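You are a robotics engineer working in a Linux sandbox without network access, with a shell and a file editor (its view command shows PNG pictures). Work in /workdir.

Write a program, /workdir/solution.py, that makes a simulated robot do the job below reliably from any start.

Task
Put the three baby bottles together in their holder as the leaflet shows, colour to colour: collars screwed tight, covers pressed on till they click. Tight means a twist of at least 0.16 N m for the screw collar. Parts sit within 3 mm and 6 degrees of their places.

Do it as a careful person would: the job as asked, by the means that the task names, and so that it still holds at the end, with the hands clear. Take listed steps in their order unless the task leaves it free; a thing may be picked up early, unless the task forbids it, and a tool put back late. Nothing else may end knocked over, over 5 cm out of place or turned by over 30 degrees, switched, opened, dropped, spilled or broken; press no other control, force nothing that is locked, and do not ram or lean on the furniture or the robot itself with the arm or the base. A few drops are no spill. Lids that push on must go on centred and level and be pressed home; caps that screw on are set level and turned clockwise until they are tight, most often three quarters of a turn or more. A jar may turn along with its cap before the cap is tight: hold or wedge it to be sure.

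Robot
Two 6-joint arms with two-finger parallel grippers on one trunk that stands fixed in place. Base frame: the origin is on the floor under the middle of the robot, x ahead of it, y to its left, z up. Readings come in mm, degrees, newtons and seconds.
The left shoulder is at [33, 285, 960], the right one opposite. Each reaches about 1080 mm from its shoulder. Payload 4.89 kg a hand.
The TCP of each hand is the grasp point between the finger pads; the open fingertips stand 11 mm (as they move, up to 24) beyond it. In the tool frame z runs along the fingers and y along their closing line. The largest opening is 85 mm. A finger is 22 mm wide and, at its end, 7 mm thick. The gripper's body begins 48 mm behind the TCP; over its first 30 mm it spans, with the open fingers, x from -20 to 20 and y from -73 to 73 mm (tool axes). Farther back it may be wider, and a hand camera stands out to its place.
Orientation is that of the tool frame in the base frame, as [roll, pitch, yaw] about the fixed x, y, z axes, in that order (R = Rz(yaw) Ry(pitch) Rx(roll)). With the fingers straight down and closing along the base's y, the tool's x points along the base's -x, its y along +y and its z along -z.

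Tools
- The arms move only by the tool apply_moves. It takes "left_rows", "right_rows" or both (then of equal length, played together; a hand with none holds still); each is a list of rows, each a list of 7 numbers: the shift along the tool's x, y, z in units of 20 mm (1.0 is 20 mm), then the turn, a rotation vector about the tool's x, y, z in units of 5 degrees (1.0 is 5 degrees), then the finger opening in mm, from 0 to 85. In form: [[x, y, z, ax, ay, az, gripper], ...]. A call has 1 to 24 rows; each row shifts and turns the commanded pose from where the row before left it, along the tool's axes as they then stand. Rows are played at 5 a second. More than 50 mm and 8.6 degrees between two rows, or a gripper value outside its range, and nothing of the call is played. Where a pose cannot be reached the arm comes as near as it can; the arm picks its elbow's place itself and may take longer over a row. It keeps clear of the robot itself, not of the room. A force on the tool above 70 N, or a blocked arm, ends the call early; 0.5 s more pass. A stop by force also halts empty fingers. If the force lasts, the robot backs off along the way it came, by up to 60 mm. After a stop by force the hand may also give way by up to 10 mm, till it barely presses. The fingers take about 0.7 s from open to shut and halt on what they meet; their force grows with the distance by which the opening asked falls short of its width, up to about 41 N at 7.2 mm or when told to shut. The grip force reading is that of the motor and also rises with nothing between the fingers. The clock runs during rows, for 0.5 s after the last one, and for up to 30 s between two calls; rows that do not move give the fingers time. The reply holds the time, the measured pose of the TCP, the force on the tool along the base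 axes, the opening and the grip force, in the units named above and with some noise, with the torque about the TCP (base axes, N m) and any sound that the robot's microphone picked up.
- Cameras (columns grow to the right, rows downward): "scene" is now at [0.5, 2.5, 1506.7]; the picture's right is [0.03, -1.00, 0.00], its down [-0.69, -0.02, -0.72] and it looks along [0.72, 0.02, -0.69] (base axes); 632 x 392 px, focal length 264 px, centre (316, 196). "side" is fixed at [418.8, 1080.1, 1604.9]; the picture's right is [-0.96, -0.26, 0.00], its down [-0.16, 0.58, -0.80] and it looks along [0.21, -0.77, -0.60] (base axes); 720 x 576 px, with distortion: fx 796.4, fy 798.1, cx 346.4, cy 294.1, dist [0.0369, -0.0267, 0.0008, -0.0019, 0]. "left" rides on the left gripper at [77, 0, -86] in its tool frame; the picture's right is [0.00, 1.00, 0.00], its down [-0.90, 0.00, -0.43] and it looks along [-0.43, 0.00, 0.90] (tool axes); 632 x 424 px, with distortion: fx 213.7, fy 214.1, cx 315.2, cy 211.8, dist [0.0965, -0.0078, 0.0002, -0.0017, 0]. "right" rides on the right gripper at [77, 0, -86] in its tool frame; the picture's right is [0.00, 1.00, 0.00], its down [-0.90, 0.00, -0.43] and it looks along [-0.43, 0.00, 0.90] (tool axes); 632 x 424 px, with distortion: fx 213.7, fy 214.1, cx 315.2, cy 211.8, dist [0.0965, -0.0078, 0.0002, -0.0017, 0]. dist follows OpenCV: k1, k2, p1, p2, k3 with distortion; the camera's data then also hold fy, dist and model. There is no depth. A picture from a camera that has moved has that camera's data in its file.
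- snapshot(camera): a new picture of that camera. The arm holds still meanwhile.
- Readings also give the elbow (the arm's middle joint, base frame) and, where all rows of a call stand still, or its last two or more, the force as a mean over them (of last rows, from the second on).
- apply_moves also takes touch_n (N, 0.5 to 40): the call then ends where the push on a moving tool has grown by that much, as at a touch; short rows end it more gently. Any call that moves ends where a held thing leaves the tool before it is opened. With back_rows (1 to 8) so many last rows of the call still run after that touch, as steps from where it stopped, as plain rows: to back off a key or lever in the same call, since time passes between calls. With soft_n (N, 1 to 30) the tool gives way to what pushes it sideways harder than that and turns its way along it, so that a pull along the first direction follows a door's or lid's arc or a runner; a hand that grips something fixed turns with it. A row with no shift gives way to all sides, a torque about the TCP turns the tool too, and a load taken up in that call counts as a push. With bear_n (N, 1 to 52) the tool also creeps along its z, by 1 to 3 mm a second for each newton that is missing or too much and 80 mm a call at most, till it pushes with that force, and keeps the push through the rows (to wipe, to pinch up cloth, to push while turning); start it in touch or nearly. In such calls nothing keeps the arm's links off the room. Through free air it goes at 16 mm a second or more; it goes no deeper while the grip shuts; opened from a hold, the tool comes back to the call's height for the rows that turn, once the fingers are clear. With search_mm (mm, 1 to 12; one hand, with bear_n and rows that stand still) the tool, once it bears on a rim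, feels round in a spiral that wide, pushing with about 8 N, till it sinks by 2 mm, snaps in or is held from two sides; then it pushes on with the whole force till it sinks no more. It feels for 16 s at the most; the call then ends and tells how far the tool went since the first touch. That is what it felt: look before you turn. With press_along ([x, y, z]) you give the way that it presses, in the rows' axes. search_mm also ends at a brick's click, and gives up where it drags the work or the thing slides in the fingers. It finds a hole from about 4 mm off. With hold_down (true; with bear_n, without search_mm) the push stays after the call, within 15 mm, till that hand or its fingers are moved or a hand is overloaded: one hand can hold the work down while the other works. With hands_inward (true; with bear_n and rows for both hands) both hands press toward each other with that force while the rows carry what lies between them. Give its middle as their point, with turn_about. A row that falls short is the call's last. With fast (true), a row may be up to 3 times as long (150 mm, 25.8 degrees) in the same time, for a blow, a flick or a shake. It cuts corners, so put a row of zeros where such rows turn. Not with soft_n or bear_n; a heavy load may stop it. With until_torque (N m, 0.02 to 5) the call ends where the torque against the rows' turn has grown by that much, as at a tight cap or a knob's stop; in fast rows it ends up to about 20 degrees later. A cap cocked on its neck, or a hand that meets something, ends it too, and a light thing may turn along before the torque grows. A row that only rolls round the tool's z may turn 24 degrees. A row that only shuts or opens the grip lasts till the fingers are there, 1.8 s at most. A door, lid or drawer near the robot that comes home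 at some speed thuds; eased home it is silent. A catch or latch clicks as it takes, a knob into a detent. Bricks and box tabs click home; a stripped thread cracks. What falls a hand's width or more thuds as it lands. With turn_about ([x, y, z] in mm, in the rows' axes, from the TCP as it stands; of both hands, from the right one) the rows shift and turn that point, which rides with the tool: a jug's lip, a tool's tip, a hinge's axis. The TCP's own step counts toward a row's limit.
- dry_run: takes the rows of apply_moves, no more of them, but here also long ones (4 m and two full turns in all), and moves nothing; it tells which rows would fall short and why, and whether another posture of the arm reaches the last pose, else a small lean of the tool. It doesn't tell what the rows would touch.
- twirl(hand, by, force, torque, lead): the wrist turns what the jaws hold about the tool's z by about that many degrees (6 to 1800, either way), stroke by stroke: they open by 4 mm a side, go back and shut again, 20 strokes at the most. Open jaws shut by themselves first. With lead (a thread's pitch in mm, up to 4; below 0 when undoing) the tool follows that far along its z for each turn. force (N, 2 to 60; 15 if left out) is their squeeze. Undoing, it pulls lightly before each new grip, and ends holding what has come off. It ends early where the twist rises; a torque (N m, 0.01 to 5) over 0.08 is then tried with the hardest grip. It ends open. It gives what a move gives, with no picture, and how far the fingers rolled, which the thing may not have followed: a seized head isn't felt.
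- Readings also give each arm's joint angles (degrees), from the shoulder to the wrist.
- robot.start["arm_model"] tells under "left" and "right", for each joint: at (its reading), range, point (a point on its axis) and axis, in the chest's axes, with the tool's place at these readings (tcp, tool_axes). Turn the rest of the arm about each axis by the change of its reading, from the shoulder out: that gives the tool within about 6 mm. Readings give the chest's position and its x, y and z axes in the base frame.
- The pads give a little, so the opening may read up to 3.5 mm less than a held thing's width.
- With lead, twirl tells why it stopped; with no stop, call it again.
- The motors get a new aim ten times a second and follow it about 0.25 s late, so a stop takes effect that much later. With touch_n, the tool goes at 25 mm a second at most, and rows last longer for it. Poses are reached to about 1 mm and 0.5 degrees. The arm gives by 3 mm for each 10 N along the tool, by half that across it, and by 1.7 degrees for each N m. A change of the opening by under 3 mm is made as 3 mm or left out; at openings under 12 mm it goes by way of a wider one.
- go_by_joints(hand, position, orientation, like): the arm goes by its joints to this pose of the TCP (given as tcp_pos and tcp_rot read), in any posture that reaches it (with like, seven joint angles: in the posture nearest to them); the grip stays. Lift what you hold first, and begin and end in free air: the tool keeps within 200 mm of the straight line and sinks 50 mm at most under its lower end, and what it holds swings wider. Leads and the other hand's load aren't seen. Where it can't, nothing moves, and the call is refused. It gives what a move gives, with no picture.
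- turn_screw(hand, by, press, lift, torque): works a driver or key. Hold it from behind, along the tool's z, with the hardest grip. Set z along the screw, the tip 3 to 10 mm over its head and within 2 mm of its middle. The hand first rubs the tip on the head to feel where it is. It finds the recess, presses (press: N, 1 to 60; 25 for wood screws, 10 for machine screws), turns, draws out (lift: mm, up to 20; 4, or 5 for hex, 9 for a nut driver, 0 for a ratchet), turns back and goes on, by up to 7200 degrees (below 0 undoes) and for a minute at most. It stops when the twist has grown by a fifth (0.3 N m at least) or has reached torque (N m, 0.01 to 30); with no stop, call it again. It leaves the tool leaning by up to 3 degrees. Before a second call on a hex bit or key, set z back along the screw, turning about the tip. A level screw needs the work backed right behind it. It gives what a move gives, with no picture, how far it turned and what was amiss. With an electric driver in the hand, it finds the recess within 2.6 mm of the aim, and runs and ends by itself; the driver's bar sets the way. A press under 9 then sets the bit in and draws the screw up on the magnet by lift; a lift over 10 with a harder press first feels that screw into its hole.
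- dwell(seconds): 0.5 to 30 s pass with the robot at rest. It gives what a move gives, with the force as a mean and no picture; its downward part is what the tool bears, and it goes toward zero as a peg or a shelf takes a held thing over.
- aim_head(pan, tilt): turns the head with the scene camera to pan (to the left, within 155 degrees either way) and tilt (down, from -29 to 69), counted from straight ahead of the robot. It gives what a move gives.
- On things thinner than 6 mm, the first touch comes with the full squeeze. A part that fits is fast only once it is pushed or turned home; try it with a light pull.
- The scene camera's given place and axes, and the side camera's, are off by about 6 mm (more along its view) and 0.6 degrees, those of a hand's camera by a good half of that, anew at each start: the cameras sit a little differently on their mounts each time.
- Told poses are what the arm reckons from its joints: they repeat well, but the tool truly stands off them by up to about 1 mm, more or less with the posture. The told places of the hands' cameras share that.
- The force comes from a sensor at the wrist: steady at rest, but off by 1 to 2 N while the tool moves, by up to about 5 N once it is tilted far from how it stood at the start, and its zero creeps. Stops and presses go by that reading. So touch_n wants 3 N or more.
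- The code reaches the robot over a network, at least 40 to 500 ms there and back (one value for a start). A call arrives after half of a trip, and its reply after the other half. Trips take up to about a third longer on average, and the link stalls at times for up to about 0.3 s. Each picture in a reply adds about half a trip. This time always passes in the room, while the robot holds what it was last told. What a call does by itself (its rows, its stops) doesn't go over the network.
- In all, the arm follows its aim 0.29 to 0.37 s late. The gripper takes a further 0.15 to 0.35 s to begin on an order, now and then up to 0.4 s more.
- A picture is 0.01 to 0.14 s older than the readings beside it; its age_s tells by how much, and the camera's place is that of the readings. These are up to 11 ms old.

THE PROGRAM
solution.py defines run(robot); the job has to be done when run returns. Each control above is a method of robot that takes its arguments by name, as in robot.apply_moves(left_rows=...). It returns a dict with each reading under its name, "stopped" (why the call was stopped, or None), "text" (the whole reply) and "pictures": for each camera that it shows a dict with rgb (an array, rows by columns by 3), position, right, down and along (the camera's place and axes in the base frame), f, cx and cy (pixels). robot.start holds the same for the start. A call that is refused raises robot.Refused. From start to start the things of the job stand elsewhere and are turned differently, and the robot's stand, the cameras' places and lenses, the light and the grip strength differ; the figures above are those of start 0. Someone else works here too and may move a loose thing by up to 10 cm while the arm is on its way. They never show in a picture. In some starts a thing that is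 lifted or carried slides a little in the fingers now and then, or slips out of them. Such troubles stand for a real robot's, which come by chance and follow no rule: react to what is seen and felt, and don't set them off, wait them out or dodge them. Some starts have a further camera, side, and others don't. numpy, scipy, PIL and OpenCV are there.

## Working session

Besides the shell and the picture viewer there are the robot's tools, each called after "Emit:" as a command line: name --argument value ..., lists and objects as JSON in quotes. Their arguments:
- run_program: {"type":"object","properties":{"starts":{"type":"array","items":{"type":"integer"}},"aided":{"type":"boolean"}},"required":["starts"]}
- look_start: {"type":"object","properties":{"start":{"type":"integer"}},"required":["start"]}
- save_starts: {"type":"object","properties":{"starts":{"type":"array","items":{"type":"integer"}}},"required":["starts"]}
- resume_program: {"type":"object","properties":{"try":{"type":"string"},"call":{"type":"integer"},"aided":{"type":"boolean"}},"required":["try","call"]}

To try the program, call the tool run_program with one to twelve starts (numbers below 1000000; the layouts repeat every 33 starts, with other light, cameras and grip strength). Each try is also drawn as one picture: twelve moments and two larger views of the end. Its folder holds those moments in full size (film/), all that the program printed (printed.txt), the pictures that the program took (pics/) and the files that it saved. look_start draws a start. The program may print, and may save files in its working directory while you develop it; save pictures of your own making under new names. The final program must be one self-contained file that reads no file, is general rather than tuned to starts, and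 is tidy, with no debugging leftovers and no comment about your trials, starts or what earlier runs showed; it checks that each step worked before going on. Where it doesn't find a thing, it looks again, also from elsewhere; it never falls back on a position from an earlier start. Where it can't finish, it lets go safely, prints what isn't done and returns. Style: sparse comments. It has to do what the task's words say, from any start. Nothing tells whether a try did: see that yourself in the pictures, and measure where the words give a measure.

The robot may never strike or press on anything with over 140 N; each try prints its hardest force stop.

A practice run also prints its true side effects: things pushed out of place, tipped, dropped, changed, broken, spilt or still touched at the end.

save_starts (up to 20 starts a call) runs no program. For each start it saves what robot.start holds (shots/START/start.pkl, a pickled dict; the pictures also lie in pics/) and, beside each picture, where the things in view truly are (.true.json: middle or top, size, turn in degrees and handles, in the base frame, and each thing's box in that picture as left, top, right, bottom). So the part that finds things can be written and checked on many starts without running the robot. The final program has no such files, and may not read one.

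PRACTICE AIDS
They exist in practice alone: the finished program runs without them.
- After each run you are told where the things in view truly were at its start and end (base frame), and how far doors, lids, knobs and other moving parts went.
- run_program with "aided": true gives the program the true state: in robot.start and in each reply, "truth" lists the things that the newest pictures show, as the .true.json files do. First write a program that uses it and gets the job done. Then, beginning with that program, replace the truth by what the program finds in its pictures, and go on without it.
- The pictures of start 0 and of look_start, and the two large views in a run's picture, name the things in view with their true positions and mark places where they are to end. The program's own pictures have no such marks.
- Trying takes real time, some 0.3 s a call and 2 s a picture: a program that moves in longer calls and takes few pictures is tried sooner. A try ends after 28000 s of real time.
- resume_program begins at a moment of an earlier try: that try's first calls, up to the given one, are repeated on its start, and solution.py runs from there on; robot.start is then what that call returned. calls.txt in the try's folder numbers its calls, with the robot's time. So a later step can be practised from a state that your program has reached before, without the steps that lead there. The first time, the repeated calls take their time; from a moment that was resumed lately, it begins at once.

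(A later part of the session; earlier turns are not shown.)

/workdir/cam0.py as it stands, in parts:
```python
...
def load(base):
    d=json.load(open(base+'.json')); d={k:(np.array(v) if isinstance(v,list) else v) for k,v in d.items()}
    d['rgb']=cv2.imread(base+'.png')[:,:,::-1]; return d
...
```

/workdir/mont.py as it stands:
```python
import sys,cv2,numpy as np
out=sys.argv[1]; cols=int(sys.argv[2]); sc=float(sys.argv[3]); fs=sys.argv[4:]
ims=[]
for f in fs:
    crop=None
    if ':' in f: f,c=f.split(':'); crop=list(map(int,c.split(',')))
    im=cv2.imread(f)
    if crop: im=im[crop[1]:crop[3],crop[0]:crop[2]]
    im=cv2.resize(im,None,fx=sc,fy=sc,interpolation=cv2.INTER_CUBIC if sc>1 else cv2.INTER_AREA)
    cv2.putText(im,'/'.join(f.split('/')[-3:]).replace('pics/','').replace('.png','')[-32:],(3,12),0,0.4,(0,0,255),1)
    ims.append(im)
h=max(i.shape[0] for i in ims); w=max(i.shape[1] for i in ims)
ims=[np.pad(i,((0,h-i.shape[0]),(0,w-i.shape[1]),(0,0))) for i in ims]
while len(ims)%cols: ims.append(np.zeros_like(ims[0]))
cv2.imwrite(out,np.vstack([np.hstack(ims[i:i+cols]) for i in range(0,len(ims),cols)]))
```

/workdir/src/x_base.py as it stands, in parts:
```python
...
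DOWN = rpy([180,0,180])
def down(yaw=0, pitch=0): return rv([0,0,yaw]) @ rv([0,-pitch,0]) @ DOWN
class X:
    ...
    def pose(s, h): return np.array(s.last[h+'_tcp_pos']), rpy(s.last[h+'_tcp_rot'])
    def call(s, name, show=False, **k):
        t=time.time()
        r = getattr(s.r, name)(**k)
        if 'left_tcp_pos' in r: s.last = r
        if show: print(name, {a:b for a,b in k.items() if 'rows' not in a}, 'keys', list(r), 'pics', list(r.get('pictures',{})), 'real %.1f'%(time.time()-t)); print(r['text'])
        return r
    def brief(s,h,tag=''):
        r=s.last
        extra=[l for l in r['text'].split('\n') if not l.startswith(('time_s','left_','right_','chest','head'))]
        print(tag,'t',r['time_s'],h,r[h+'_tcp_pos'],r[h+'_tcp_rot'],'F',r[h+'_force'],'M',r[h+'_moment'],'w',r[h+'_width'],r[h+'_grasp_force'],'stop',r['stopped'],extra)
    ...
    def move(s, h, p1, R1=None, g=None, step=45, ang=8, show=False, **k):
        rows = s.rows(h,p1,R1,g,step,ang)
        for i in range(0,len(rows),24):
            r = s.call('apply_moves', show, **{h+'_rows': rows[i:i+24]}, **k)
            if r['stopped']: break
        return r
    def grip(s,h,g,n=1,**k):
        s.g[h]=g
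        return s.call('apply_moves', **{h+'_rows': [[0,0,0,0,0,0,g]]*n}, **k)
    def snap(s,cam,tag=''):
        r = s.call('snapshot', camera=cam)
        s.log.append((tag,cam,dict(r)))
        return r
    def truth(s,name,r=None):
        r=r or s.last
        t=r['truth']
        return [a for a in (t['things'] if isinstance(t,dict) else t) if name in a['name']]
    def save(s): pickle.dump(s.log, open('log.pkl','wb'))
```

View /workdir/v/a.png

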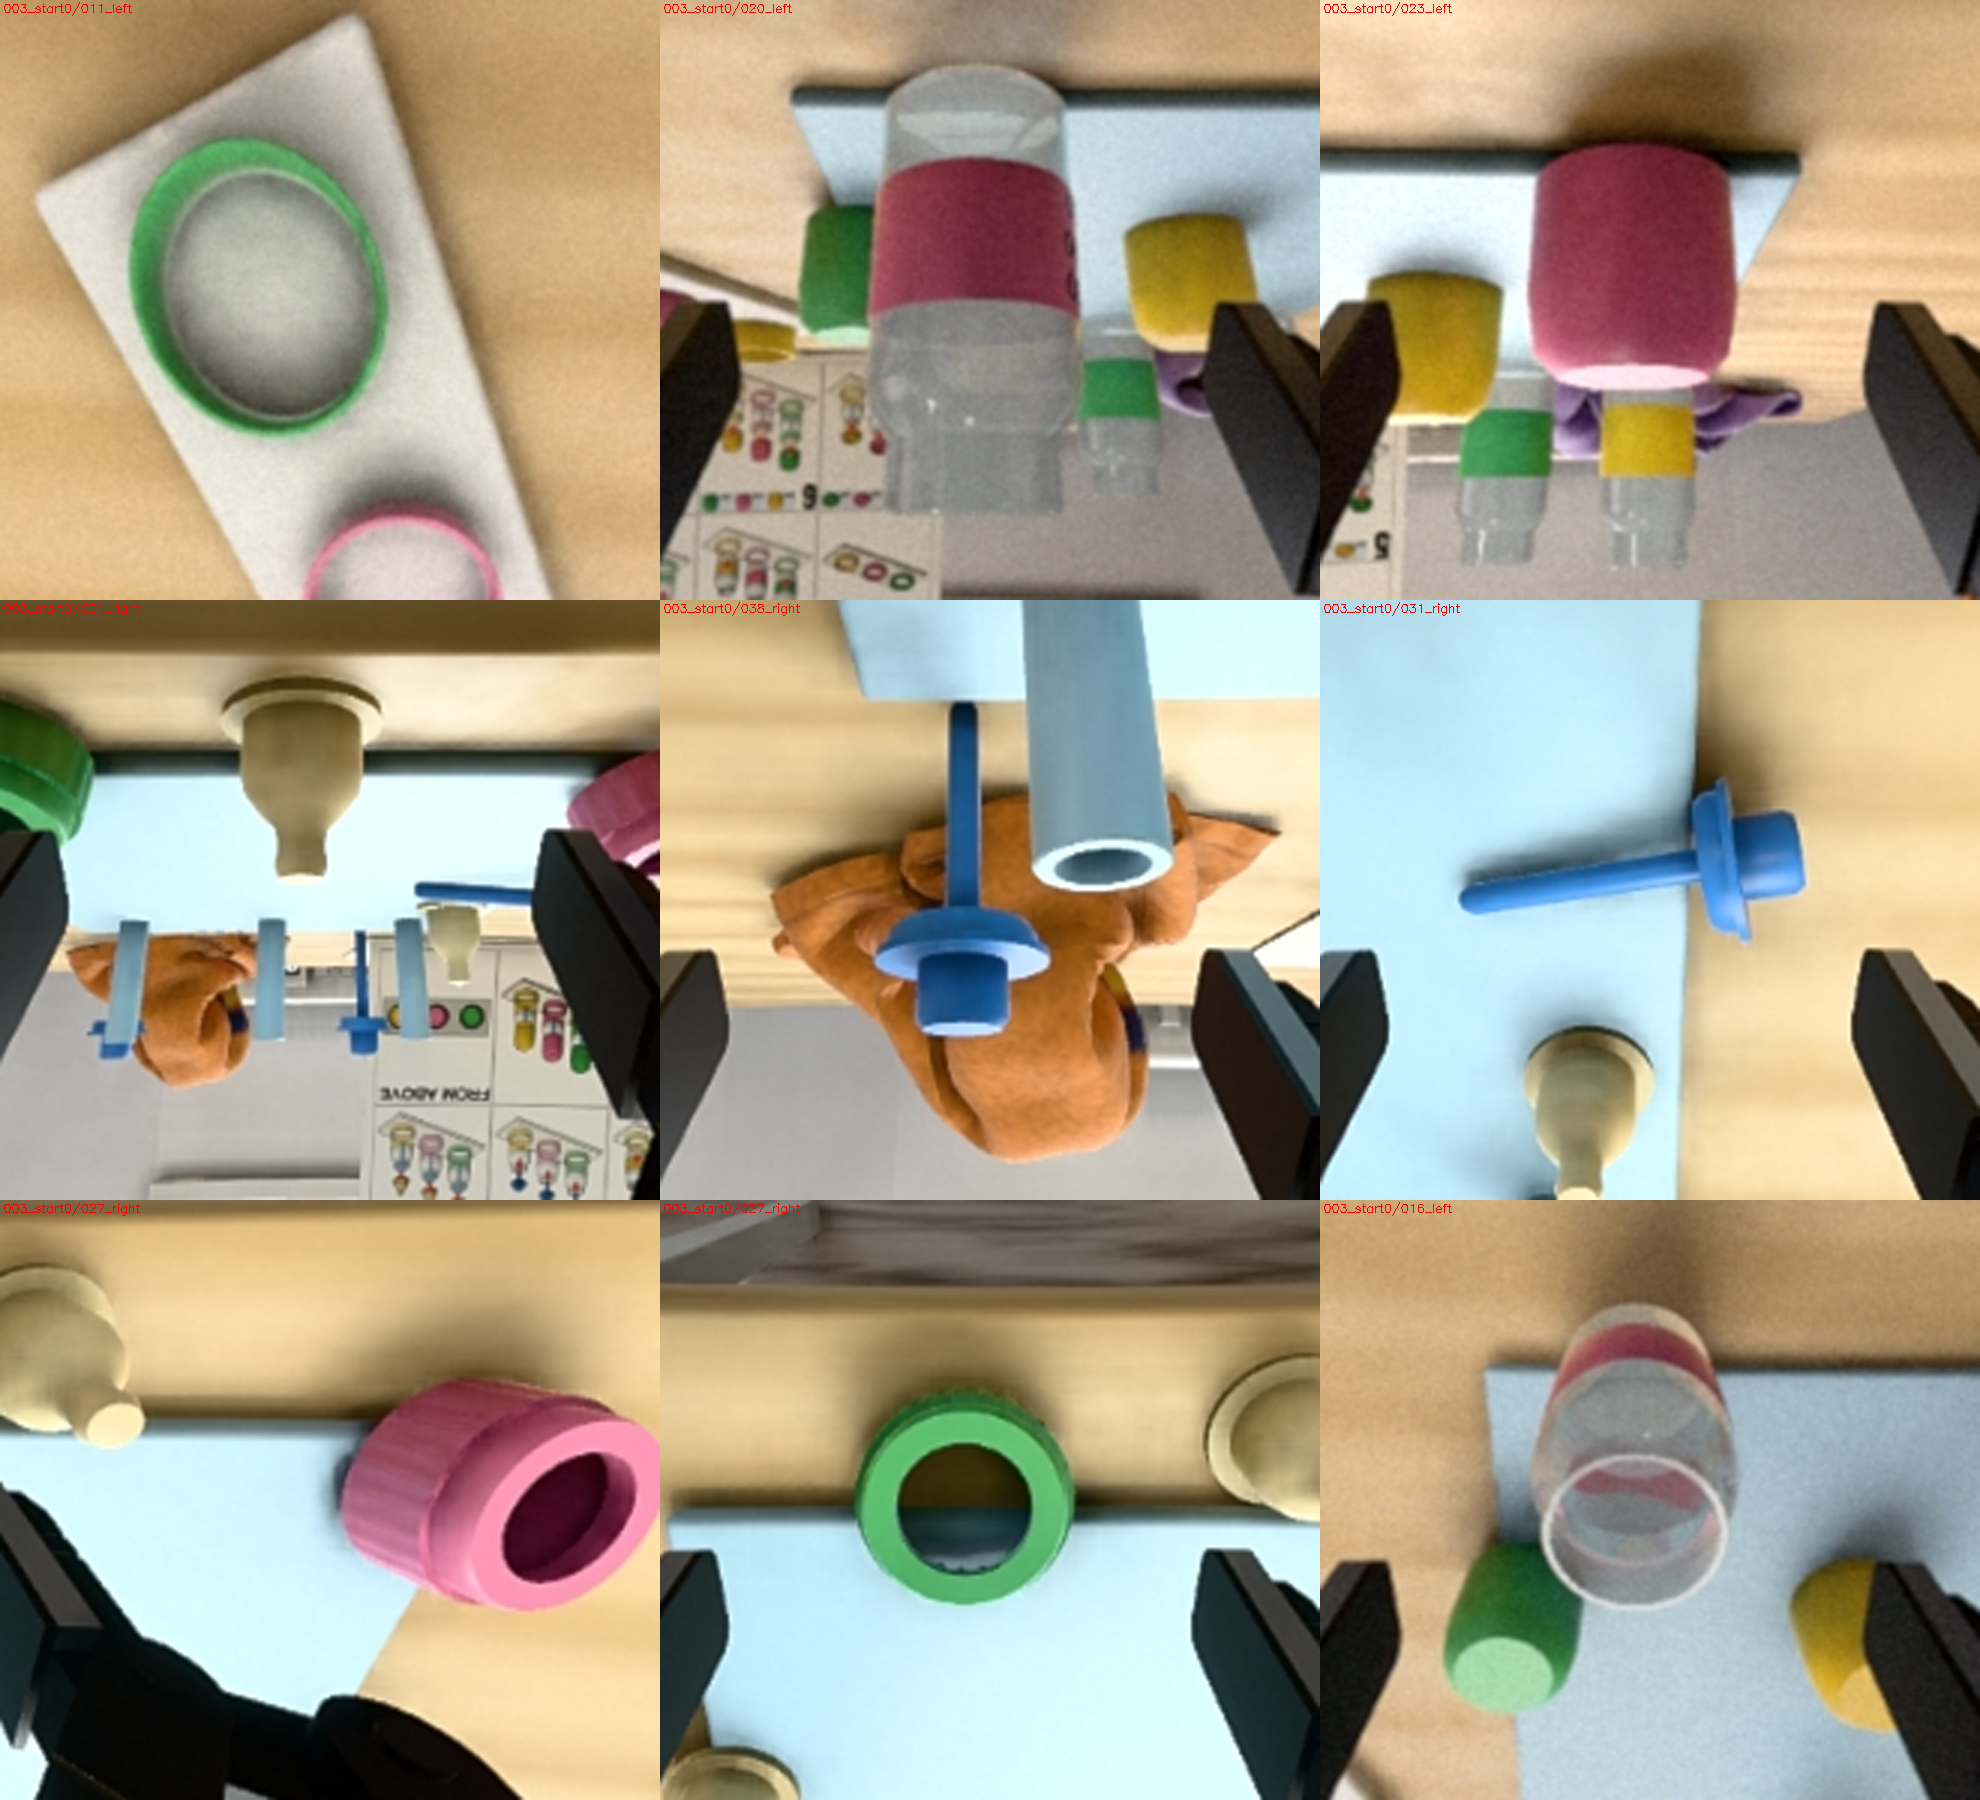

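```bash
cd /workdir; cat > src/e2.py <<'E'
def tr(x,name,near):
    r=x.call('snapshot',camera='scene')
    t=min(x.truth(name,r),key=lambda a:np.linalg.norm(np.array(a['centre'][:2])-near[:2]))
    print('   TRUE',t); return t
def pick(x,h,p,z,w,R=DOWN,pre=85):
    x.move(h,[p[0],p[1],960],R,pre); x.move(h,[p[0],p[1],z+15],R); x.move(h,[p[0],p[1],z],R,step=10)
    x.snap(h,'pre'); x.grip(h,w); x.brief(h,'grasp'); x.move(h,[p[0],p[1],960],R); x.brief(h,'lifted'); x.snap(h,'held')
def run(robot):
    x = X(robot)
    H=np.array([690,77.])
    x.move('right',[600,-300,1000],DOWN)
    pick(x,'left',[736,293],825,0)
    x.move('left',[*H,960],DOWN); x.move('left',[*H,860],DOWN); x.snap('left','over ring'); tr(x,'bottle',H)
    x.move('left',[*H,810],DOWN,step=5,touch_n=5); x.brief('left','touch'); tr(x,'feeding',H)
    x.grip('left',0,3,bear_n=15); x.brief('left','bear'); tr(x,'feeding',H)
    p,R=x.pose('left')
    x.move('left',p+[0,0,3],DOWN); x.brief('left','up3')
    x.move('left',p+[0,0,3],down(20),ang=4,until_torque=0.3); x.brief('left','twist'); tr(x,'feeding',H); tr(x,'holder',H)
    x.grip('left',70); x.move('left',[*H,950],DOWN); x.snap('left','placed'); tr(x,'feeding',H)
    x.move('left',[600,350,1000],DOWN)
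    pick(x,'right',[485,-198],834,0,pre=50)
    x.move('right',[*H,960],DOWN); x.move('right',[*H,890],DOWN); x.snap('right','over'); tr(x,'vent',H)
    x.move('right',[*H,850],DOWN,step=5,touch_n=4); x.brief('right','touch'); tr(x,'vent',H)
    x.grip('right',0,3,bear_n=10); x.brief('right','bear'); tr(x,'vent',H)
    x.grip('right',50); x.move('right',[*H,920],DOWN); x.snap('right','placed'); tr(x,'vent',H)
    x.move('right',[*H,960],DOWN)
    pick(x,'right',[738,-234],777,20,pre=55)
    x.move('right',[*H,960],DOWN); x.move('right',[*H,900],DOWN); x.snap('right','over'); tr(x,'teat',H)
    x.move('right',[*H,860],DOWN,step=5,touch_n=4); x.brief('right','touch'); tr(x,'rubber',H)
    x.grip('right',20,3,bear_n=10); x.brief('right','bear'); tr(x,'rubber',H)
    x.grip('right',50); x.move('right',[*H,920],DOWN); x.snap('right','placed'); tr(x,'rubber',H)
    x.move('right',[*H,960],DOWN)
    pick(x,'right',[553,-106],772,0,pre=70)
    x.move('right',[*H,960],DOWN); x.move('right',[*H,915],DOWN); x.snap('right','over'); tr(x,'collar',H)
    x.move('right',[*H,840],DOWN,step=5,touch_n=4); x.brief('right','touch'); tr(x,'collar',H)
    x.grip('right',0,3,bear_n=6); x.brief('right','bear'); tr(x,'collar',H); x.snap('right','collar on')
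    for k in range(4):
        x.call('twirl',hand='right',by=180,force=20,torque=0.2,lead=3); x.brief('right','twirl'); tr(x,'collar',H); tr(x,'feeding',H); tr(x,'holder',H)
    x.grip('right',70); x.move('right',[*H,920],DOWN); x.snap('right','placed')
    x.move('right',[*H,960],DOWN); x.move('right',[600,-300,1000],DOWN)
    x.save()
E
cat src/x_base.py src/e2.py > solution.py;python3 mont.py v/a.png 2 1 shots/3/pics/000_left.png shots/3/pics/000_right.png; python3 -c "
import json
for t in json.load(open('shots/3/pics/000_scene.true.json'))['things']: print(t['name'],t['centre'])"
```

```text
bottle holder [690.0, 77.0, 755.0]
feeding bottle [771.0, 446.0, 799.0]
vent tube [789.0, -87.0, 757.0]
rubber teat [662.0, -101.0, 768.0]
feeding bottle [736.0, 293.0, 799.0]
vent tube [485.0, -198.0, 782.0]
rubber teat [823.0, -380.0, 760.0]
feeding bottle [640.0, 508.0, 799.0]
vent tube [841.0, -223.0, 782.0]
rubber teat [738.0, -234.0, 768.0]
screw collar [839.0, -311.0, 755.0]
teat cover [637.0, 288.0, 771.0]
screw collar [553.0, -106.0, 758.0]
teat cover [540.0, 398.0, 771.0]
screw collar [576.0, -380.0, 750.0]
teat cover [572.0, 515.0, 771.0]
```

Emit:
run_program --starts '[3]' --aided true

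```text
start 3: the program ran to its end; ended at 165 s after 102 calls; force stops 0; side effects: none; picture: runs/004_start3/film.png
truly, at the start (base frame, mm): bottle holder middle [690.0, 77.0, 755.0], turned 157.0 degrees; feeding bottle middle [771.0, 446.0, 799.0], turned -116.0 degrees; vent tube middle [789.0, -87.0, 757.0], turned 50.0 degrees; rubber teat middle [662.0, -101.0, 768.0], turned -17.0 degrees; feeding bottle middle [736.0, 293.0, 799.0], turned 88.0 degrees; vent tube middle [485.0, -198.0, 782.0], turned 19.0 degrees; rubber teat middle [823.0, -380.0, 760.0], turned -89.0 degrees; feeding bottle middle [640.0, 508.0, 799.0], turned -86.0 degrees; vent tube middle [841.0, -223.0, 782.0], turned -18.0 degrees; rubber teat middle [738.0, -234.0, 768.0], turned 73.0 degrees; screw collar middle [839.0, -311.0, 755.0], turned -2.0 degrees; teat cover middle [637.0, 288.0, 771.0], turned 106.0 degrees; screw collar middle [553.0, -106.0, 758.0], turned 154.0 degrees; teat cover middle [540.0, 398.0, 771.0], turned -89.0 degrees; screw collar middle [576.0, -380.0, 750.0], turned -15.0 degrees; teat cover middle [572.0, 515.0, 771.0], turned 86.0 degrees
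truly, at the end (base frame, mm): bottle holder middle [690.0, 77.0, 755.0], turned 157.0 degrees; feeding bottle middle [771.0, 446.0, 799.0], turned -116.0 degrees; vent tube middle [789.0, -87.0, 757.0], turned 50.0 degrees; rubber teat middle [662.0, -101.0, 768.0], turned -17.0 degrees; feeding bottle middle [690.0, 76.0, 803.0], turned -135.0 degrees; vent tube middle [690.0, 76.0, 828.0], turned 136.0 degrees; rubber teat middle [823.0, -380.0, 760.0], turned -89.0 degrees; feeding bottle middle [640.0, 508.0, 799.0], turned -86.0 degrees; vent tube middle [841.0, -223.0, 782.0], turned -18.0 degrees; rubber teat middle [690.0, 77.0, 876.0], turned -169.0 degrees; screw collar middle [839.0, -311.0, 755.0], turned -2.0 degrees; teat cover middle [637.0, 288.0, 771.0], turned 106.0 degrees; screw collar middle [690.0, 76.0, 857.0], turned 154.0 degrees; teat cover middle [540.0, 398.0, 771.0], turned -89.0 degrees; screw collar middle [576.0, -380.0, 750.0], turned -15.0 degrees; teat cover middle [572.0, 515.0, 771.0], turned 86.0 degrees
, 'tilt': 0, 'foot_top_z': [848.0, 868.0]}
twirl t 98.4 right [691.0, 77.3, 871.3] [180.0, -0.1, -179.9] F [-0.5, -0.1, 0.1] M [0.03, -0.07, 0.02] w 73.1 0.0 stop None ['fingers rolled: 180.0', 'strokes: 3']
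   TRUE {'name': 'screw collar', 'centre': [691.0, 78.0, 857.0], 'size': [49.0, 49.0, 20.0], 'yaw': -26.0, 'tilt': 0, 'foot_top_z': [847.0, 867.0]}
   TRUE {'name': 'feeding bottle', 'centre': [691.0, 78.0, 803.0], 'size': [52.0, 52.0, 102.0], 'yaw': 45.0, 'tilt': 0, 'foot_top_z': [752.0, 854.0]}
   TRUE {'name': 'bottle holder', 'centre': [690.0, 77.0, 755.0], 'size': [256.0, 88.0, 30.0], 'yaw': 157.0, 'tilt': 0, 'foot_top_z': [740.0, 770.0]}
twirl t 118.5 right [690.6, 77.5, 871.2] [-179.8, 0.4, -180.0] F [-0.3, -0.1, 0.1] M [0.04, -0.03, -0.01] w 73.1 0.1 stop None ['fingers rolled: 180.0', 'strokes: 3']
   TRUE {'name': 'screw collar', 'centre': [691.0, 78.0, 857.0], 'size': [49.0, 49.0, 20.0], 'yaw': 154.0, 'tilt': 0, 'foot_top_z': [847.0, 867.0]}
   TRUE {'name': 'feeding bottle', 'centre': [691.0, 78.0, 803.0], 'size': [52.0, 52.0, 102.0], 'yaw': -135.0, 'tilt': 0, 'foot_top_z': [752.0, 854.0]}
   TRUE {'name': 'bottle holder', 'centre': [690.0, 77.0, 755.0], 'size': [256.0, 88.0, 30.0], 'yaw': 157.0, 'tilt': 0, 'foot_top_z': [740.0, 770.0]}
twirl t 138.5 right [690.1, 77.5, 871.2] [-179.6, 0.4, 179.9] F [-0.1, -0.1, -0.3] M [0.02, 0.0, 0.02] w 73.1 0.0 stop None ['fingers rolled: 180.0', 'strokes: 3']
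   TRUE {'name': 'screw collar', 'centre': [690.0, 77.0, 857.0], 'size': [49.0, 49.0, 20.0], 'yaw': -26.0, 'tilt': 0, 'foot_top_z': [847.0, 867.0]}
   TRUE {'name': 'feeding bottle', 'centre': [690.0, 78.0, 803.0], 'size': [52.0, 52.0, 102.0], 'yaw': 45.0, 'tilt': 0, 'foot_top_z': [752.0, 854.0]}
   TRUE {'name': 'bottle holder', 'centre': [690.0, 77.0, 755.0], 'size': [256.0, 88.0, 30.0], 'yaw': 157.0, 'tilt': 0, 'foot_top_z': [740.0, 770.0]}
twirl t 158.8 right [689.5, 76.4, 871.2] [-179.5, 0.5, -180.0] F [-0.2, 0.1, 0.1] M [0.02, -0.04, 0.02] w 73.1 0.1 stop None ['fingers rolled: 180.0', 'strokes: 3']
   TRUE {'name': 'screw collar', 'centre': [690.0, 76.0, 857.0], 'size': [49.0, 49.0, 20.0], 'yaw': 154.0, 'tilt': 0, 'foot_top_z': [847.0, 867.0]}
   TRUE {'name': 'feeding bottle', 'centre': [690.0, 76.0, 803.0], 'size': [52.0, 52.0, 102.0], 'yaw': -135.0, 'tilt': 0, 'foot_top_z': [752.0, 854.0]}
   TRUE {'name': 'bottle holder', 'centre': [690.0, 77.0, 755.0], 'size': [256.0, 88.0, 30.0], 'yaw': 157.0, 'tilt': 0, 'foot_top_z': [740.0, 770.0]}
```

```bash
cd /workdir; sed -e "s/'size': [^]]*], //; s/\"[a-z]* joints allow[^\"]*\"//" runs/004_start3/printed.txt | cut -c1-260 | head -42; ls runs/004_start3/pics/*_{left,right}.png; python3 mont.py v/a.png 4 1.5 $(ls runs/004_start3/pics/*_{left,right}.png | grep -v 000_ | sort | sed 's/$/:160,130,470,380/')
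```

```text
grasp t 7.6 left [736.6, 293.0, 825.5] [180.0, 0.0, -180.0] F [0.1, -0.5, 3.3] M [0.1, 0.05, 0.0] w 49.7 32.6 stop None []
lifted t 8.9 left [734.6, 292.8, 959.6] [-180.0, 0.2, -180.0] F [0.2, -0.3, -0.4] M [0.06, 0.02, 0.0] w 49.7 32.5 stop None []
   TRUE {'name': 'bottle holder', 'centre': [690.0, 77.0, 755.0], 'yaw': 157.0, 'tilt': 0, 'foot_top_z': [740.0, 770.0]}
touch t 14.6 left [690.1, 78.1, 829.7] [180.0, -0.1, -180.0] F [0.7, -0.4, 1.4] M [0.04, 0.02, 0.02] w 49.7 32.2 stop stopped in row 9 (left hand): the force on the tool changed by as much as was asked; the commanded pose now lies on the row's line, as far alo
   TRUE {'name': 'feeding bottle', 'centre': [690.0, 78.0, 803.0], 'yaw': 88.0, 'tilt': 0, 'foot_top_z': [752.0, 854.0]}
bear t 16.0 left [690.3, 77.9, 829.5] [179.9, -0.2, -180.0] F [-2.8, 1.1, 14.8] M [0.13, 0.17, 0.03] w 49.9 33.0 stop None []
   TRUE {'name': 'feeding bottle', 'centre': [690.0, 78.0, 803.0], 'yaw': 88.0, 'tilt': 0, 'foot_top_z': [752.0, 854.0]}
up3 t 17.1 left [690.5, 77.7, 829.5] [179.9, -0.1, -180.0] F [-1.4, 0.7, 8.5] M [0.06, 0.09, 0.02] w 49.7 32.7 stop None []
twist t 19.0 left [690.4, 78.0, 829.7] [-180.0, 0.1, -160.1] F [-0.2, -0.2, 2.9] M [0.08, 0.05, -0.02] w 49.7 32.3 stop None []
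   TRUE {'name': 'feeding bottle', 'centre': [690.0, 78.0, 803.0], 'yaw': 108.0, 'tilt': 0, 'foot_top_z': [752.0, 854.0]}
   TRUE {'name': 'bottle holder', 'centre': [690.0, 77.0, 755.0], 'yaw': 157.0, 'tilt': 0, 'foot_top_z': [740.0, 770.0]}
   TRUE {'name': 'feeding bottle', 'centre': [690.0, 78.0, 803.0], 'yaw': 108.0, 'tilt': 0, 'foot_top_z': [752.0, 854.0]}
grasp t 29.9 right [485.6, -198.6, 833.9] [-180.0, 0.0, -180.0] F [-0.4, -0.3, 0.8] M [0.04, -0.04, 0.03] w 20.0 32.9 stop None []
lifted t 31.2 right [484.7, -198.0, 960.0] [-180.0, 0.0, -180.0] F [-0.1, -0.8, -1.0] M [0.15, -0.03, 0.0] w 20.0 32.6 stop None []
   TRUE {'name': 'vent tube', 'centre': [689.0, 77.0, 838.0], 'yaw': 19.0, 'tilt': 0, 'foot_top_z': [796.0, 880.0]}
touch t 37.4 right [690.0, 77.2, 880.1] [-180.0, 0.0, -180.0] F [-0.1, -0.4, 1.3] M [0.08, -0.06, 0.03] w 20.0 32.6 stop stopped in row 4 (right hand): the force on the tool changed by as much as was asked; the commanded pose now lies on the row's line, as far
   TRUE {'name': 'vent tube', 'centre': [690.0, 77.0, 828.0], 'yaw': 19.0, 'tilt': 0, 'foot_top_z': [786.0, 870.0]}
bear t 38.8 right [690.4, 77.1, 879.0] [-180.0, 0.2, 180.0] F [0.1, -0.7, 8.0] M [0.03, -0.1, 0.01] w 20.0 32.9 stop None []
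   TRUE {'name': 'vent tube', 'centre': [690.0, 77.0, 827.0], 'yaw': 19.0, 'tilt': 0, 'foot_top_z': [785.0, 869.0]}
   TRUE {'name': 'vent tube', 'centre': [690.0, 77.0, 828.0], 'yaw': 19.0, 'tilt': 0, 'foot_top_z': [786.0, 870.0]}
grasp t 50.8 right [737.6, -234.1, 776.7] [-179.6, 0.3, 180.0] F [-0.5, -0.3, 0.7] M [0.13, -0.04, 0.03] w 22.3 8.0 stop None []
lifted t 52.5 right [738.4, -235.0, 960.1] [-179.9, 0.0, 180.0] F [-0.1, -0.4, -0.2] M [0.1, -0.01, 0.0] w 22.3 7.9 stop None []
   TRUE {'name': 'rubber teat', 'centre': [690.0, 77.0, 891.0], 'yaw': 73.0, 'tilt': 0, 'foot_top_z': [871.0, 911.0]}
touch t 57.5 right [690.1, 76.9, 896.4] [179.7, -0.1, 180.0] F [-0.7, -0.4, -0.6] M [0.09, -0.08, 0.01] w 26.9 18.5 stop stopped in row 3 (right hand): the force on the tool changed by as much as was asked; the commanded pose now lies on the row's line, as far
   TRUE {'name': 'rubber teat', 'centre': [690.0, 77.0, 888.0], 'yaw': 73.0, 'tilt': 0, 'foot_top_z': [868.0, 908.0]}
bear t 59.6 right [689.9, 76.8, 884.0] [179.8, 0.0, 180.0] F [0.2, -0.3, 2.3] M [0.04, -0.04, 0.02] w 28.1 32.8 stop None []
   TRUE {'name': 'rubber teat', 'centre': [690.0, 77.0, 876.0], 'yaw': 73.0, 'tilt': 0, 'foot_top_z': [856.0, 896.0]}
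   TRUE {'name': 'rubber teat', 'centre': [690.0, 77.0, 876.0], 'yaw': 73.0, 'tilt': 0, 'foot_top_z': [856.0, 896.0]}
grasp t 69.8 right [553.0, -106.0, 771.5] [-179.9, 0.0, -180.0] F [-0.1, -0.5, 0.2] M [0.08, -0.03, 0.01] w 49.2 32.4 stop None []
lifted t 71.5 right [552.9, -106.2, 960.6] [-179.9, 0.0, -180.0] F [0.1, -0.2, -0.1] M [0.04, -0.01, 0.01] w 49.2 33.0 stop None []
   TRUE {'name': 'screw collar', 'centre': [690.0, 76.0, 901.0], 'yaw': 154.0, 'tilt': 0, 'foot_top_z': [891.0, 911.0]}
touch t 77.6 right [691.3, 76.5, 872.1] [179.8, 0.2, -180.0] F [-0.6, 0.0, 1.2] M [0.01, -0.05, 0.02] w 49.2 32.3 stop stopped in row 12 (right hand): the force on the tool changed by as much as was asked; the commanded pose now lies on the row's line, as far 
   TRUE {'name': 'screw collar', 'centre': [691.0, 77.0, 858.0], 'yaw': 154.0, 'tilt': 0, 'foot_top_z': [848.0, 868.0]}
bear t 79.0 right [691.3, 76.6, 872.0] [179.8, 0.2, -180.0] F [-1.5, -0.6, 5.8] M [0.04, -0.03, 0.02] w 49.2 32.4 stop None []
   TRUE {'name': 'screw collar', 'centre': [691.0, 77.0, 858.0], 'yaw': 154.0, 'tilt': 0, 'foot_top_z': [848.0, 868.0]}
twirl t 98.4 right [691.0, 77.3, 871.3] [180.0, -0.1, -179.9] F [-0.5, -0.1, 0.1] M [0.03, -0.07, 0.02] w 73.1 0.0 stop None ['fingers rolled: 180.0', 'strokes: 3']
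   TRUE {'name': 'screw collar', 'centre': [691.0, 78.0, 857.0], 'yaw': -26.0, 'tilt': 0, 'foot_top_z': [847.0, 867.0]}
   TRUE {'name': 'feeding bottle', 'centre': [691.0, 78.0, 803.0], 'yaw': 45.0, 'tilt': 0, 'foot_top_z': [752.0, 854.0]}
   TRUE {'name': 'bottle holder', 'centre': [690.0, 77.0, 755.0], 'yaw': 157.0, 'tilt': 0, 'foot_top_z': [740.0, 770.0]}
twirl t 118.5 right [690.6, 77.5, 871.2] [-179.8, 0.4, -180.0] F [-0.3, -0.1, 0.1] M [0.04, -0.03, -0.01] w 73.1 0.1 stop None ['fingers rolled: 180.0', 'strokes: 3']
   TRUE {'name': 'screw collar', 'centre': [691.0, 78.0, 857.0], 'yaw': 154.0, 'tilt': 0, 'foot_top_z': [847.0, 867.0]}
   TRUE {'name': 'feeding bottle', 'centre': [691.0, 78.0, 803.0], 'yaw': -135.0, 'tilt': 0, 'foot_top_z': [752.0, 854.0]}
runs/004_start3/pics/000_left.png
runs/004_start3/pics/000_right.png
runs/004_start3/pics/006_left.png
runs/004_start3/pics/009_left.png
runs/004_start3/pics/013_left.png
runs/004_start3/pics/025_left.png
runs/004_start3/pics/032_right.png
runs/004_start3/pics/035_right.png
runs/004_start3/pics/039_right.png
runs/004_start3/pics/047_right.png
runs/004_start3/pics/054_right.png
runs/004_start3/pics/057_right.png
runs/004_start3/pics/061_right.png
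runs/004_start3/pics/069_right.png
runs/004_start3/pics/076_right.png
runs/004_start3/pics/079_right.png
runs/004_start3/pics/083_right.png
runs/004_start3/pics/089_right.png
runs/004_start3/pics/112_right.png
```

View /workdir/v/a.png

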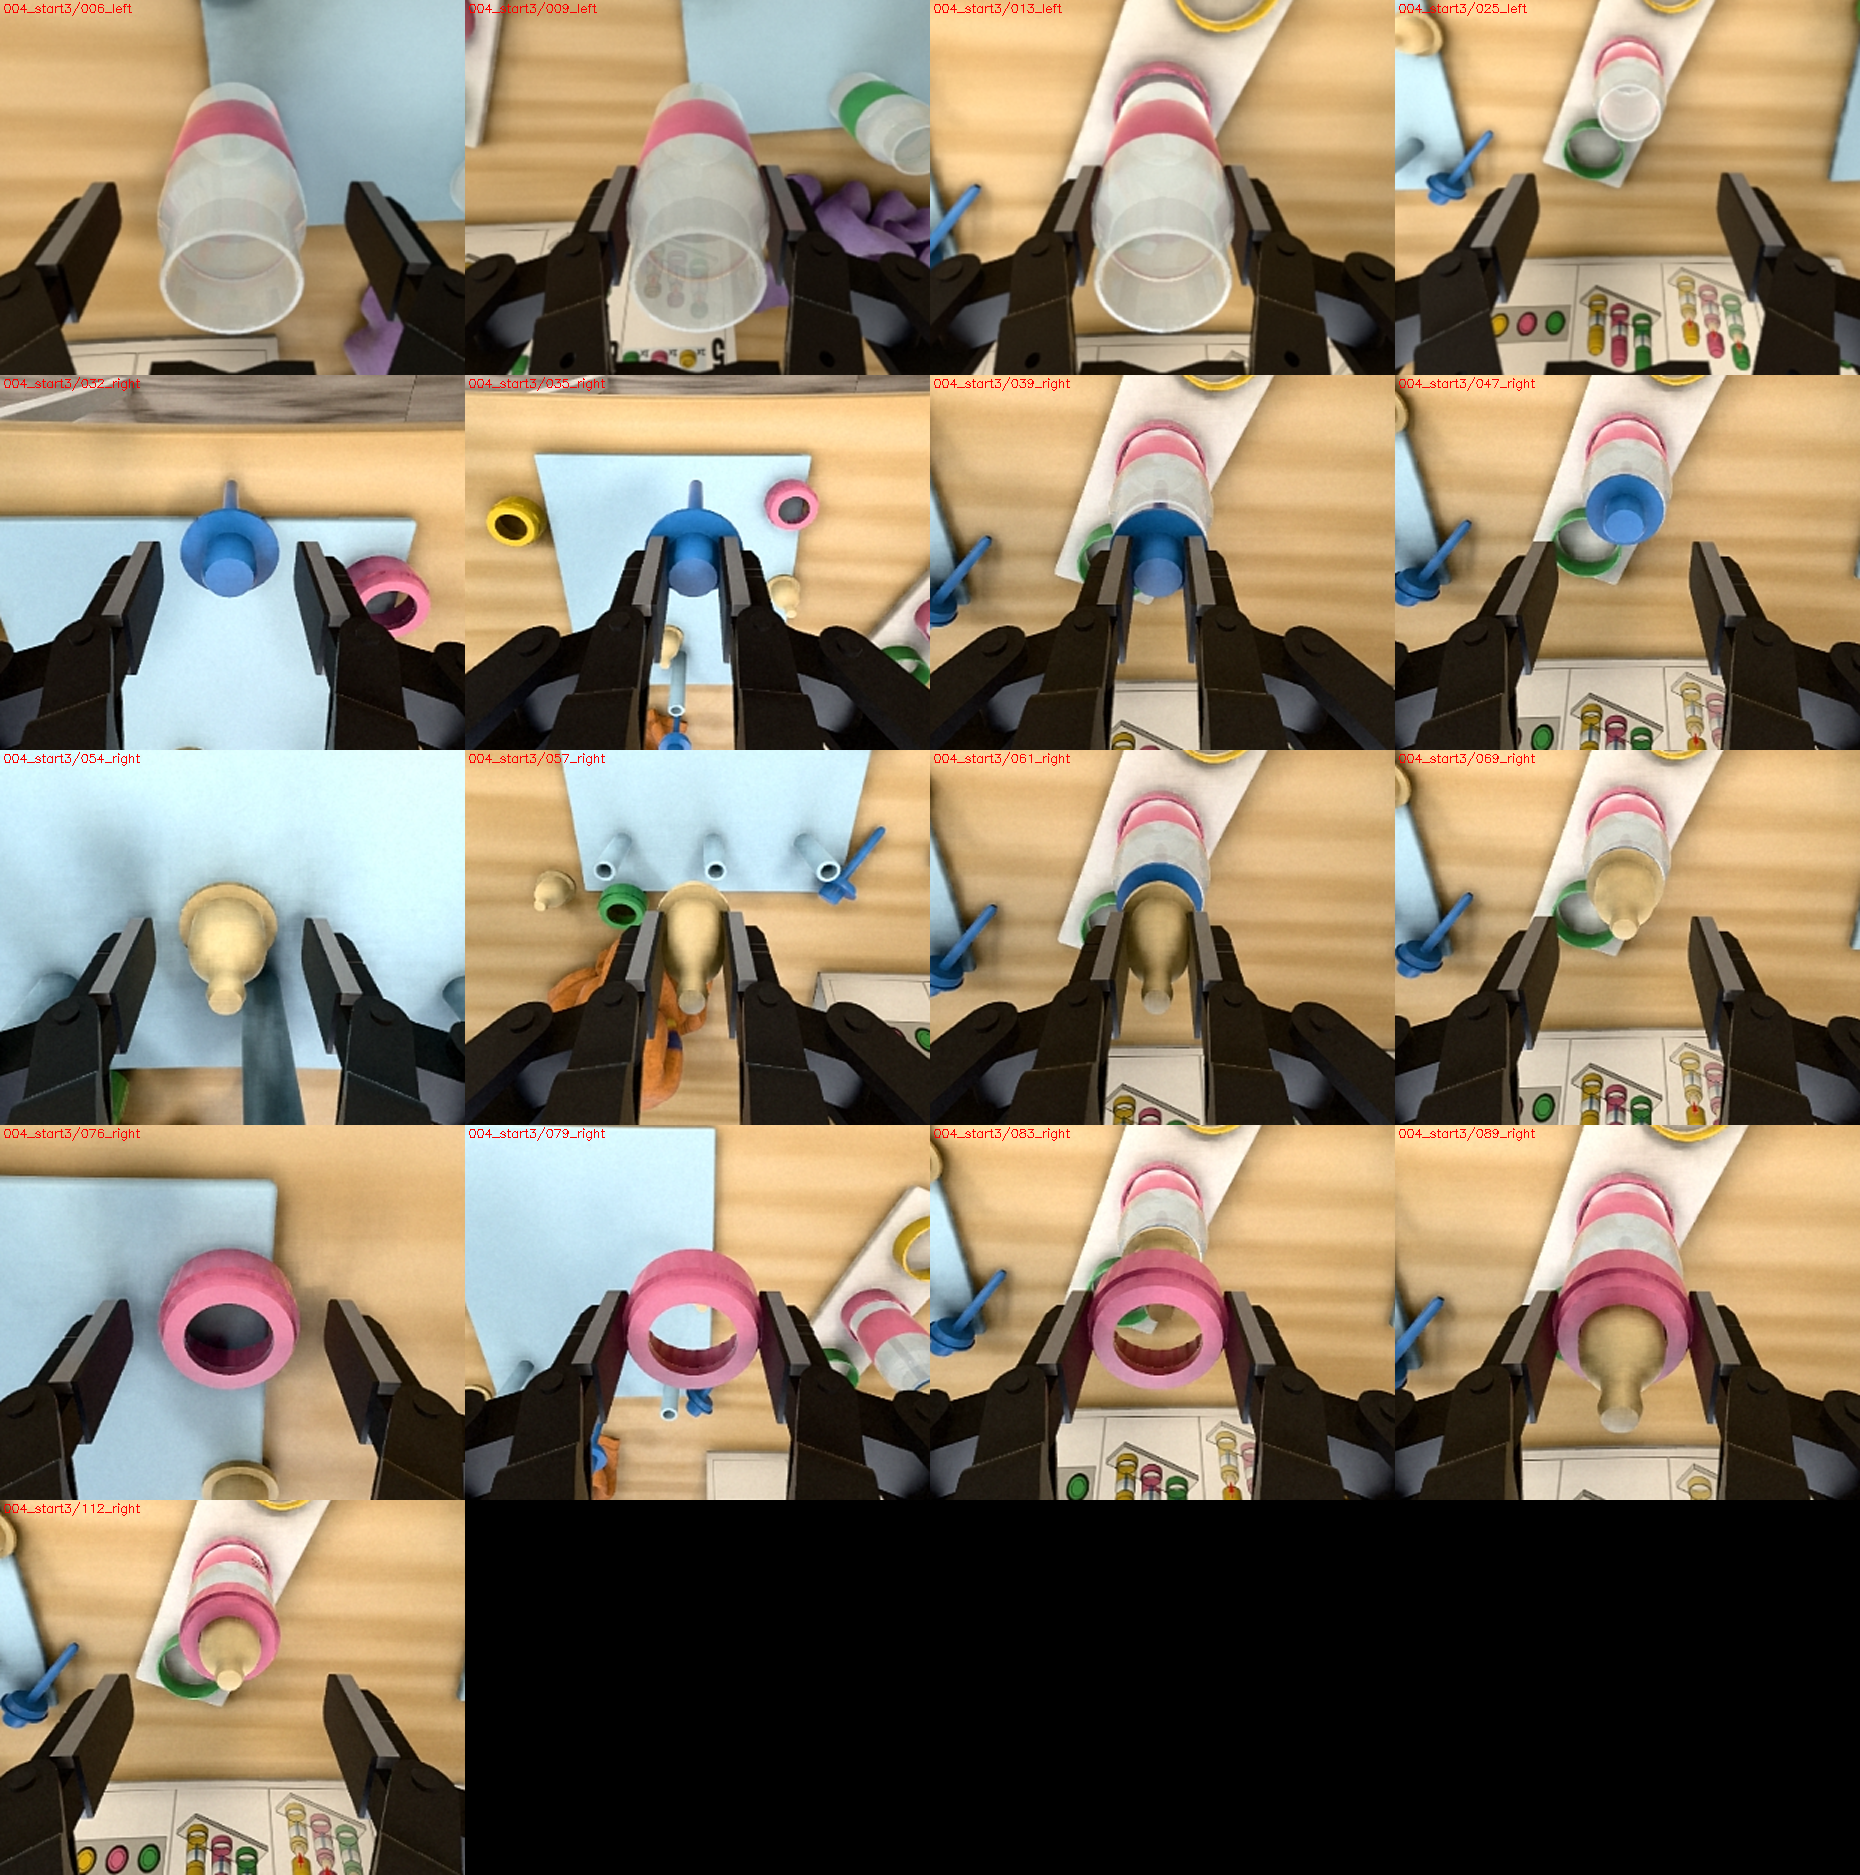

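```bash
cd /workdir; grep -n -B4 -A1 twirl runs/004_start3/calls.txt | head -8; grep -m1 "^touch" runs/004_start3/printed.txt; cat > src/e3.py <<'E'
def tr(x):
    r=x.call('snapshot',camera='scene'); o=[]
    for name in ('collar','feeding','holder','rubber','vent'):
        t=min(x.truth(name,r),key=lambda a:np.linalg.norm(np.array(a['centre'][:2])-[690,77]))
        o.append((name,t['centre'],t['yaw'],t['tilt']))
    print('     TRUE',o, 'rel',(o[1][2]-o[0][2])%360)
def run(robot):
    x = X(robot); x.g['right']=0
    x.grip('right',0,3); x.brief('right'); tr(x)
    for F,n,a in ((10,8,2),(10,4,2),(20,2,1),(20,2,1),(30,2,1),(30,2,1),(40,2,1),(40,2,1)):
        x.call('apply_moves',right_rows=[[0,0,0,0,0,0,0]]*3+[[0,0,0,0,0,a,0]]*n,bear_n=F); x.brief('right',f'F{F}'); tr(x)
    print(x.last['text'])
E
cat src/x_base.py src/e3.py > solution.py
```

```text
78-78 77.7 s snapshot
79-79 79.0 s apply_moves
80-80 79.1 s snapshot
81-81 79.2 s snapshot
82:82 98.4 s twirl
83-83 98.5 s snapshot
84-84 98.6 s snapshot
85-85 98.7 s snapshot
touch t 14.6 left [690.1, 78.1, 829.7] [180.0, -0.1, -180.0] F [0.7, -0.4, 1.4] M [0.04, 0.02, 0.02] w 49.7 32.2 stop stopped in row 9 (left hand): the force on the tool changed by as much as was asked; the commanded pose now lies on the row's line, as far along as the tool got ["left joints allow a turn about the tool's z of: [190.0, -150.0]", "stopped in row 9 (left hand): the force on the tool changed by as much as was asked; the commanded pose now lies on the row's line, as far along as the tool got"]
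```

Emit:
resume_program --try "004_start3" --call 79 --aided true

```text
start 3: the program ran to its end; ended at 96 s after 18 calls; force stops 0; side effects: bb bottle pink is still touched; bb collar pink is still touched; picture: runs/005_start3/film.png
truly, at the start (base frame, mm): bottle holder middle [690.0, 77.0, 755.0], turned 157.0 degrees; feeding bottle middle [771.0, 446.0, 799.0], turned -116.0 degrees; vent tube middle [789.0, -87.0, 757.0], turned 50.0 degrees; rubber teat middle [662.0, -101.0, 768.0], turned -17.0 degrees; feeding bottle middle [736.0, 293.0, 799.0], turned 88.0 degrees; vent tube middle [485.0, -198.0, 782.0], turned 19.0 degrees; rubber teat middle [823.0, -380.0, 760.0], turned -89.0 degrees; feeding bottle middle [640.0, 508.0, 799.0], turned -86.0 degrees; vent tube middle [841.0, -223.0, 782.0], turned -18.0 degrees; rubber teat middle [738.0, -234.0, 768.0], turned 73.0 degrees; screw collar middle [839.0, -311.0, 755.0], turned -2.0 degrees; teat cover middle [637.0, 288.0, 771.0], turned 106.0 degrees; screw collar middle [553.0, -106.0, 758.0], turned 154.0 degrees; teat cover middle [540.0, 398.0, 771.0], turned -89.0 degrees; screw collar middle [576.0, -380.0, 750.0], turned -15.0 degrees; teat cover middle [572.0, 515.0, 771.0], turned 86.0 degrees
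truly, at the end (base frame, mm): bottle holder middle [691.0, 77.0, 755.0], turned 157.0 degrees; feeding bottle middle [771.0, 446.0, 799.0], turned -116.0 degrees; vent tube middle [789.0, -87.0, 757.0], turned 50.0 degrees; rubber teat middle [662.0, -101.0, 768.0], turned -17.0 degrees; feeding bottle middle [692.0, 76.0, 802.0], turned 105.0 degrees; vent tube middle [693.0, 74.0, 826.0], turned 16.0 degrees; rubber teat middle [823.0, -380.0, 760.0], turned -89.0 degrees; feeding bottle middle [640.0, 508.0, 799.0], turned -86.0 degrees; vent tube middle [841.0, -223.0, 782.0], turned -18.0 degrees; rubber teat middle [694.0, 74.0, 874.0], turned 71.0 degrees; screw collar middle [839.0, -311.0, 755.0], turned -2.0 degrees; teat cover middle [637.0, 288.0, 771.0], turned 106.0 degrees; screw collar middle [693.0, 75.0, 856.0], turned 0.0 degrees; teat cover middle [540.0, 398.0, 771.0], turned -89.0 degrees; screw collar middle [576.0, -380.0, 750.0], turned -15.0 degrees; teat cover middle [572.0, 515.0, 771.0], turned 86.0 degrees
, approached as far as the arm can: row 4 (row 4: joint 6 at its end (1 is at the shoulder); short by 0.0 mm and 5.0 degrees)', "right joints allow a turn about the tool's z of: [0.0, -350.0]"]
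     TRUE [('collar', [693.0, 76.0, 856.0], 1.0, 1), ('feeding', [692.0, 77.0, 803.0], 105.0, 1), ('holder', [691.0, 77.0, 755.0], 157.0, 0), ('rubber', [694.0, 75.0, 876.0], 70.0, 1), ('vent', [693.0, 76.0, 828.0], 15.0, 1)] rel 104.0
F40 t 94.6 right [692.7, 75.6, 851.1] [-179.3, -0.6, 33.2] F [-3.3, 1.6, 28.5] M [0.18, 0.18, 0.05] w 48.1 29.5 stop None ['right hand out of reach, approached as far as the arm can: row 4 (row 4: joint 6 at its end (1 is at the shoulder); short by 0.0 mm and 5.0 degrees)', "right joints allow a turn about the tool's z of: [0.0, -350.0]"]
     TRUE [('collar', [692.0, 75.0, 856.0], 0.0, 1), ('feeding', [692.0, 76.0, 802.0], 105.0, 1), ('holder', [691.0, 77.0, 755.0], 157.0, 0), ('rubber', [693.0, 75.0, 875.0], 71.0, 1), ('vent', [693.0, 75.0, 827.0], 16.0, 1)] rel 105.0
F40 t 96.2 right [693.6, 75.1, 850.2] [-179.0, -0.7, 33.1] F [-7.0, 1.2, 37.6] M [0.32, 0.36, -0.01] w 48.1 29.6 stop None ['right hand out of reach, approached as far as the arm can: row 4 (row 4: joint 6 at its end (1 is at the shoulder); short by 0.0 mm and 5.0 degrees)', "right joints allow a turn about the tool's z of: [0.0, -350.0]"]
     TRUE [('collar', [693.0, 75.0, 856.0], 0.0, 1), ('feeding', [692.0, 76.0, 802.0], 105.0, 1), ('holder', [691.0, 77.0, 755.0], 157.0, 0), ('rubber', [694.0, 74.0, 874.0], 71.0, 1), ('vent', [693.0, 74.0, 826.0], 16.0, 1)] rel 105.0
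time_s: 96.2
left_tcp_pos: [599.2, 349.9, 1000.4]
left_tcp_rot: [180.0, 0.3, -179.9]
left_force: [0.2, 0.1, 0.1]
left_moment: [-0.01, 0.03, 0.0]
left_width: 70.8
left_grasp_force: 0.0
left_joint angles: [-6.9, 8.2, 0.0, 102.6, 111.0, 90.0, -6.8]
left_elbow: [121.0, 419.9, 1381.0]
right_tcp_pos: [693.6, 75.1, 850.2]
right_tcp_rot: [-179.0, -0.7, 33.1]
right_force: [-7.0, 1.2, 37.6]
right_moment: [0.32, 0.36, -0.01]
right_width: 48.1
right_grasp_force: 29.6
right_joint angles: [28.1, 50.0, 0.0, 61.4, 111.8, 88.9, 174.9]
right_elbow: [343.9, -261.1, 1233.0]
right hand out of reach, approached as far as the arm can: row 4 (row 4: joint 6 at its end (1 is at the shoulder); short by 0.0 mm and 5.0 degrees)
right joints allow a turn about the tool's z of: [0.0, -350.0]
chest position: [-0.9, -0.1, 959.9]
chest axes: [[1.0, 0.0, 0.0011], [0.0, 1.0, 0.0001], [-0.0011, -0.0001, 1.0]]
head pan, tilt: [2.2, 47.9]
```

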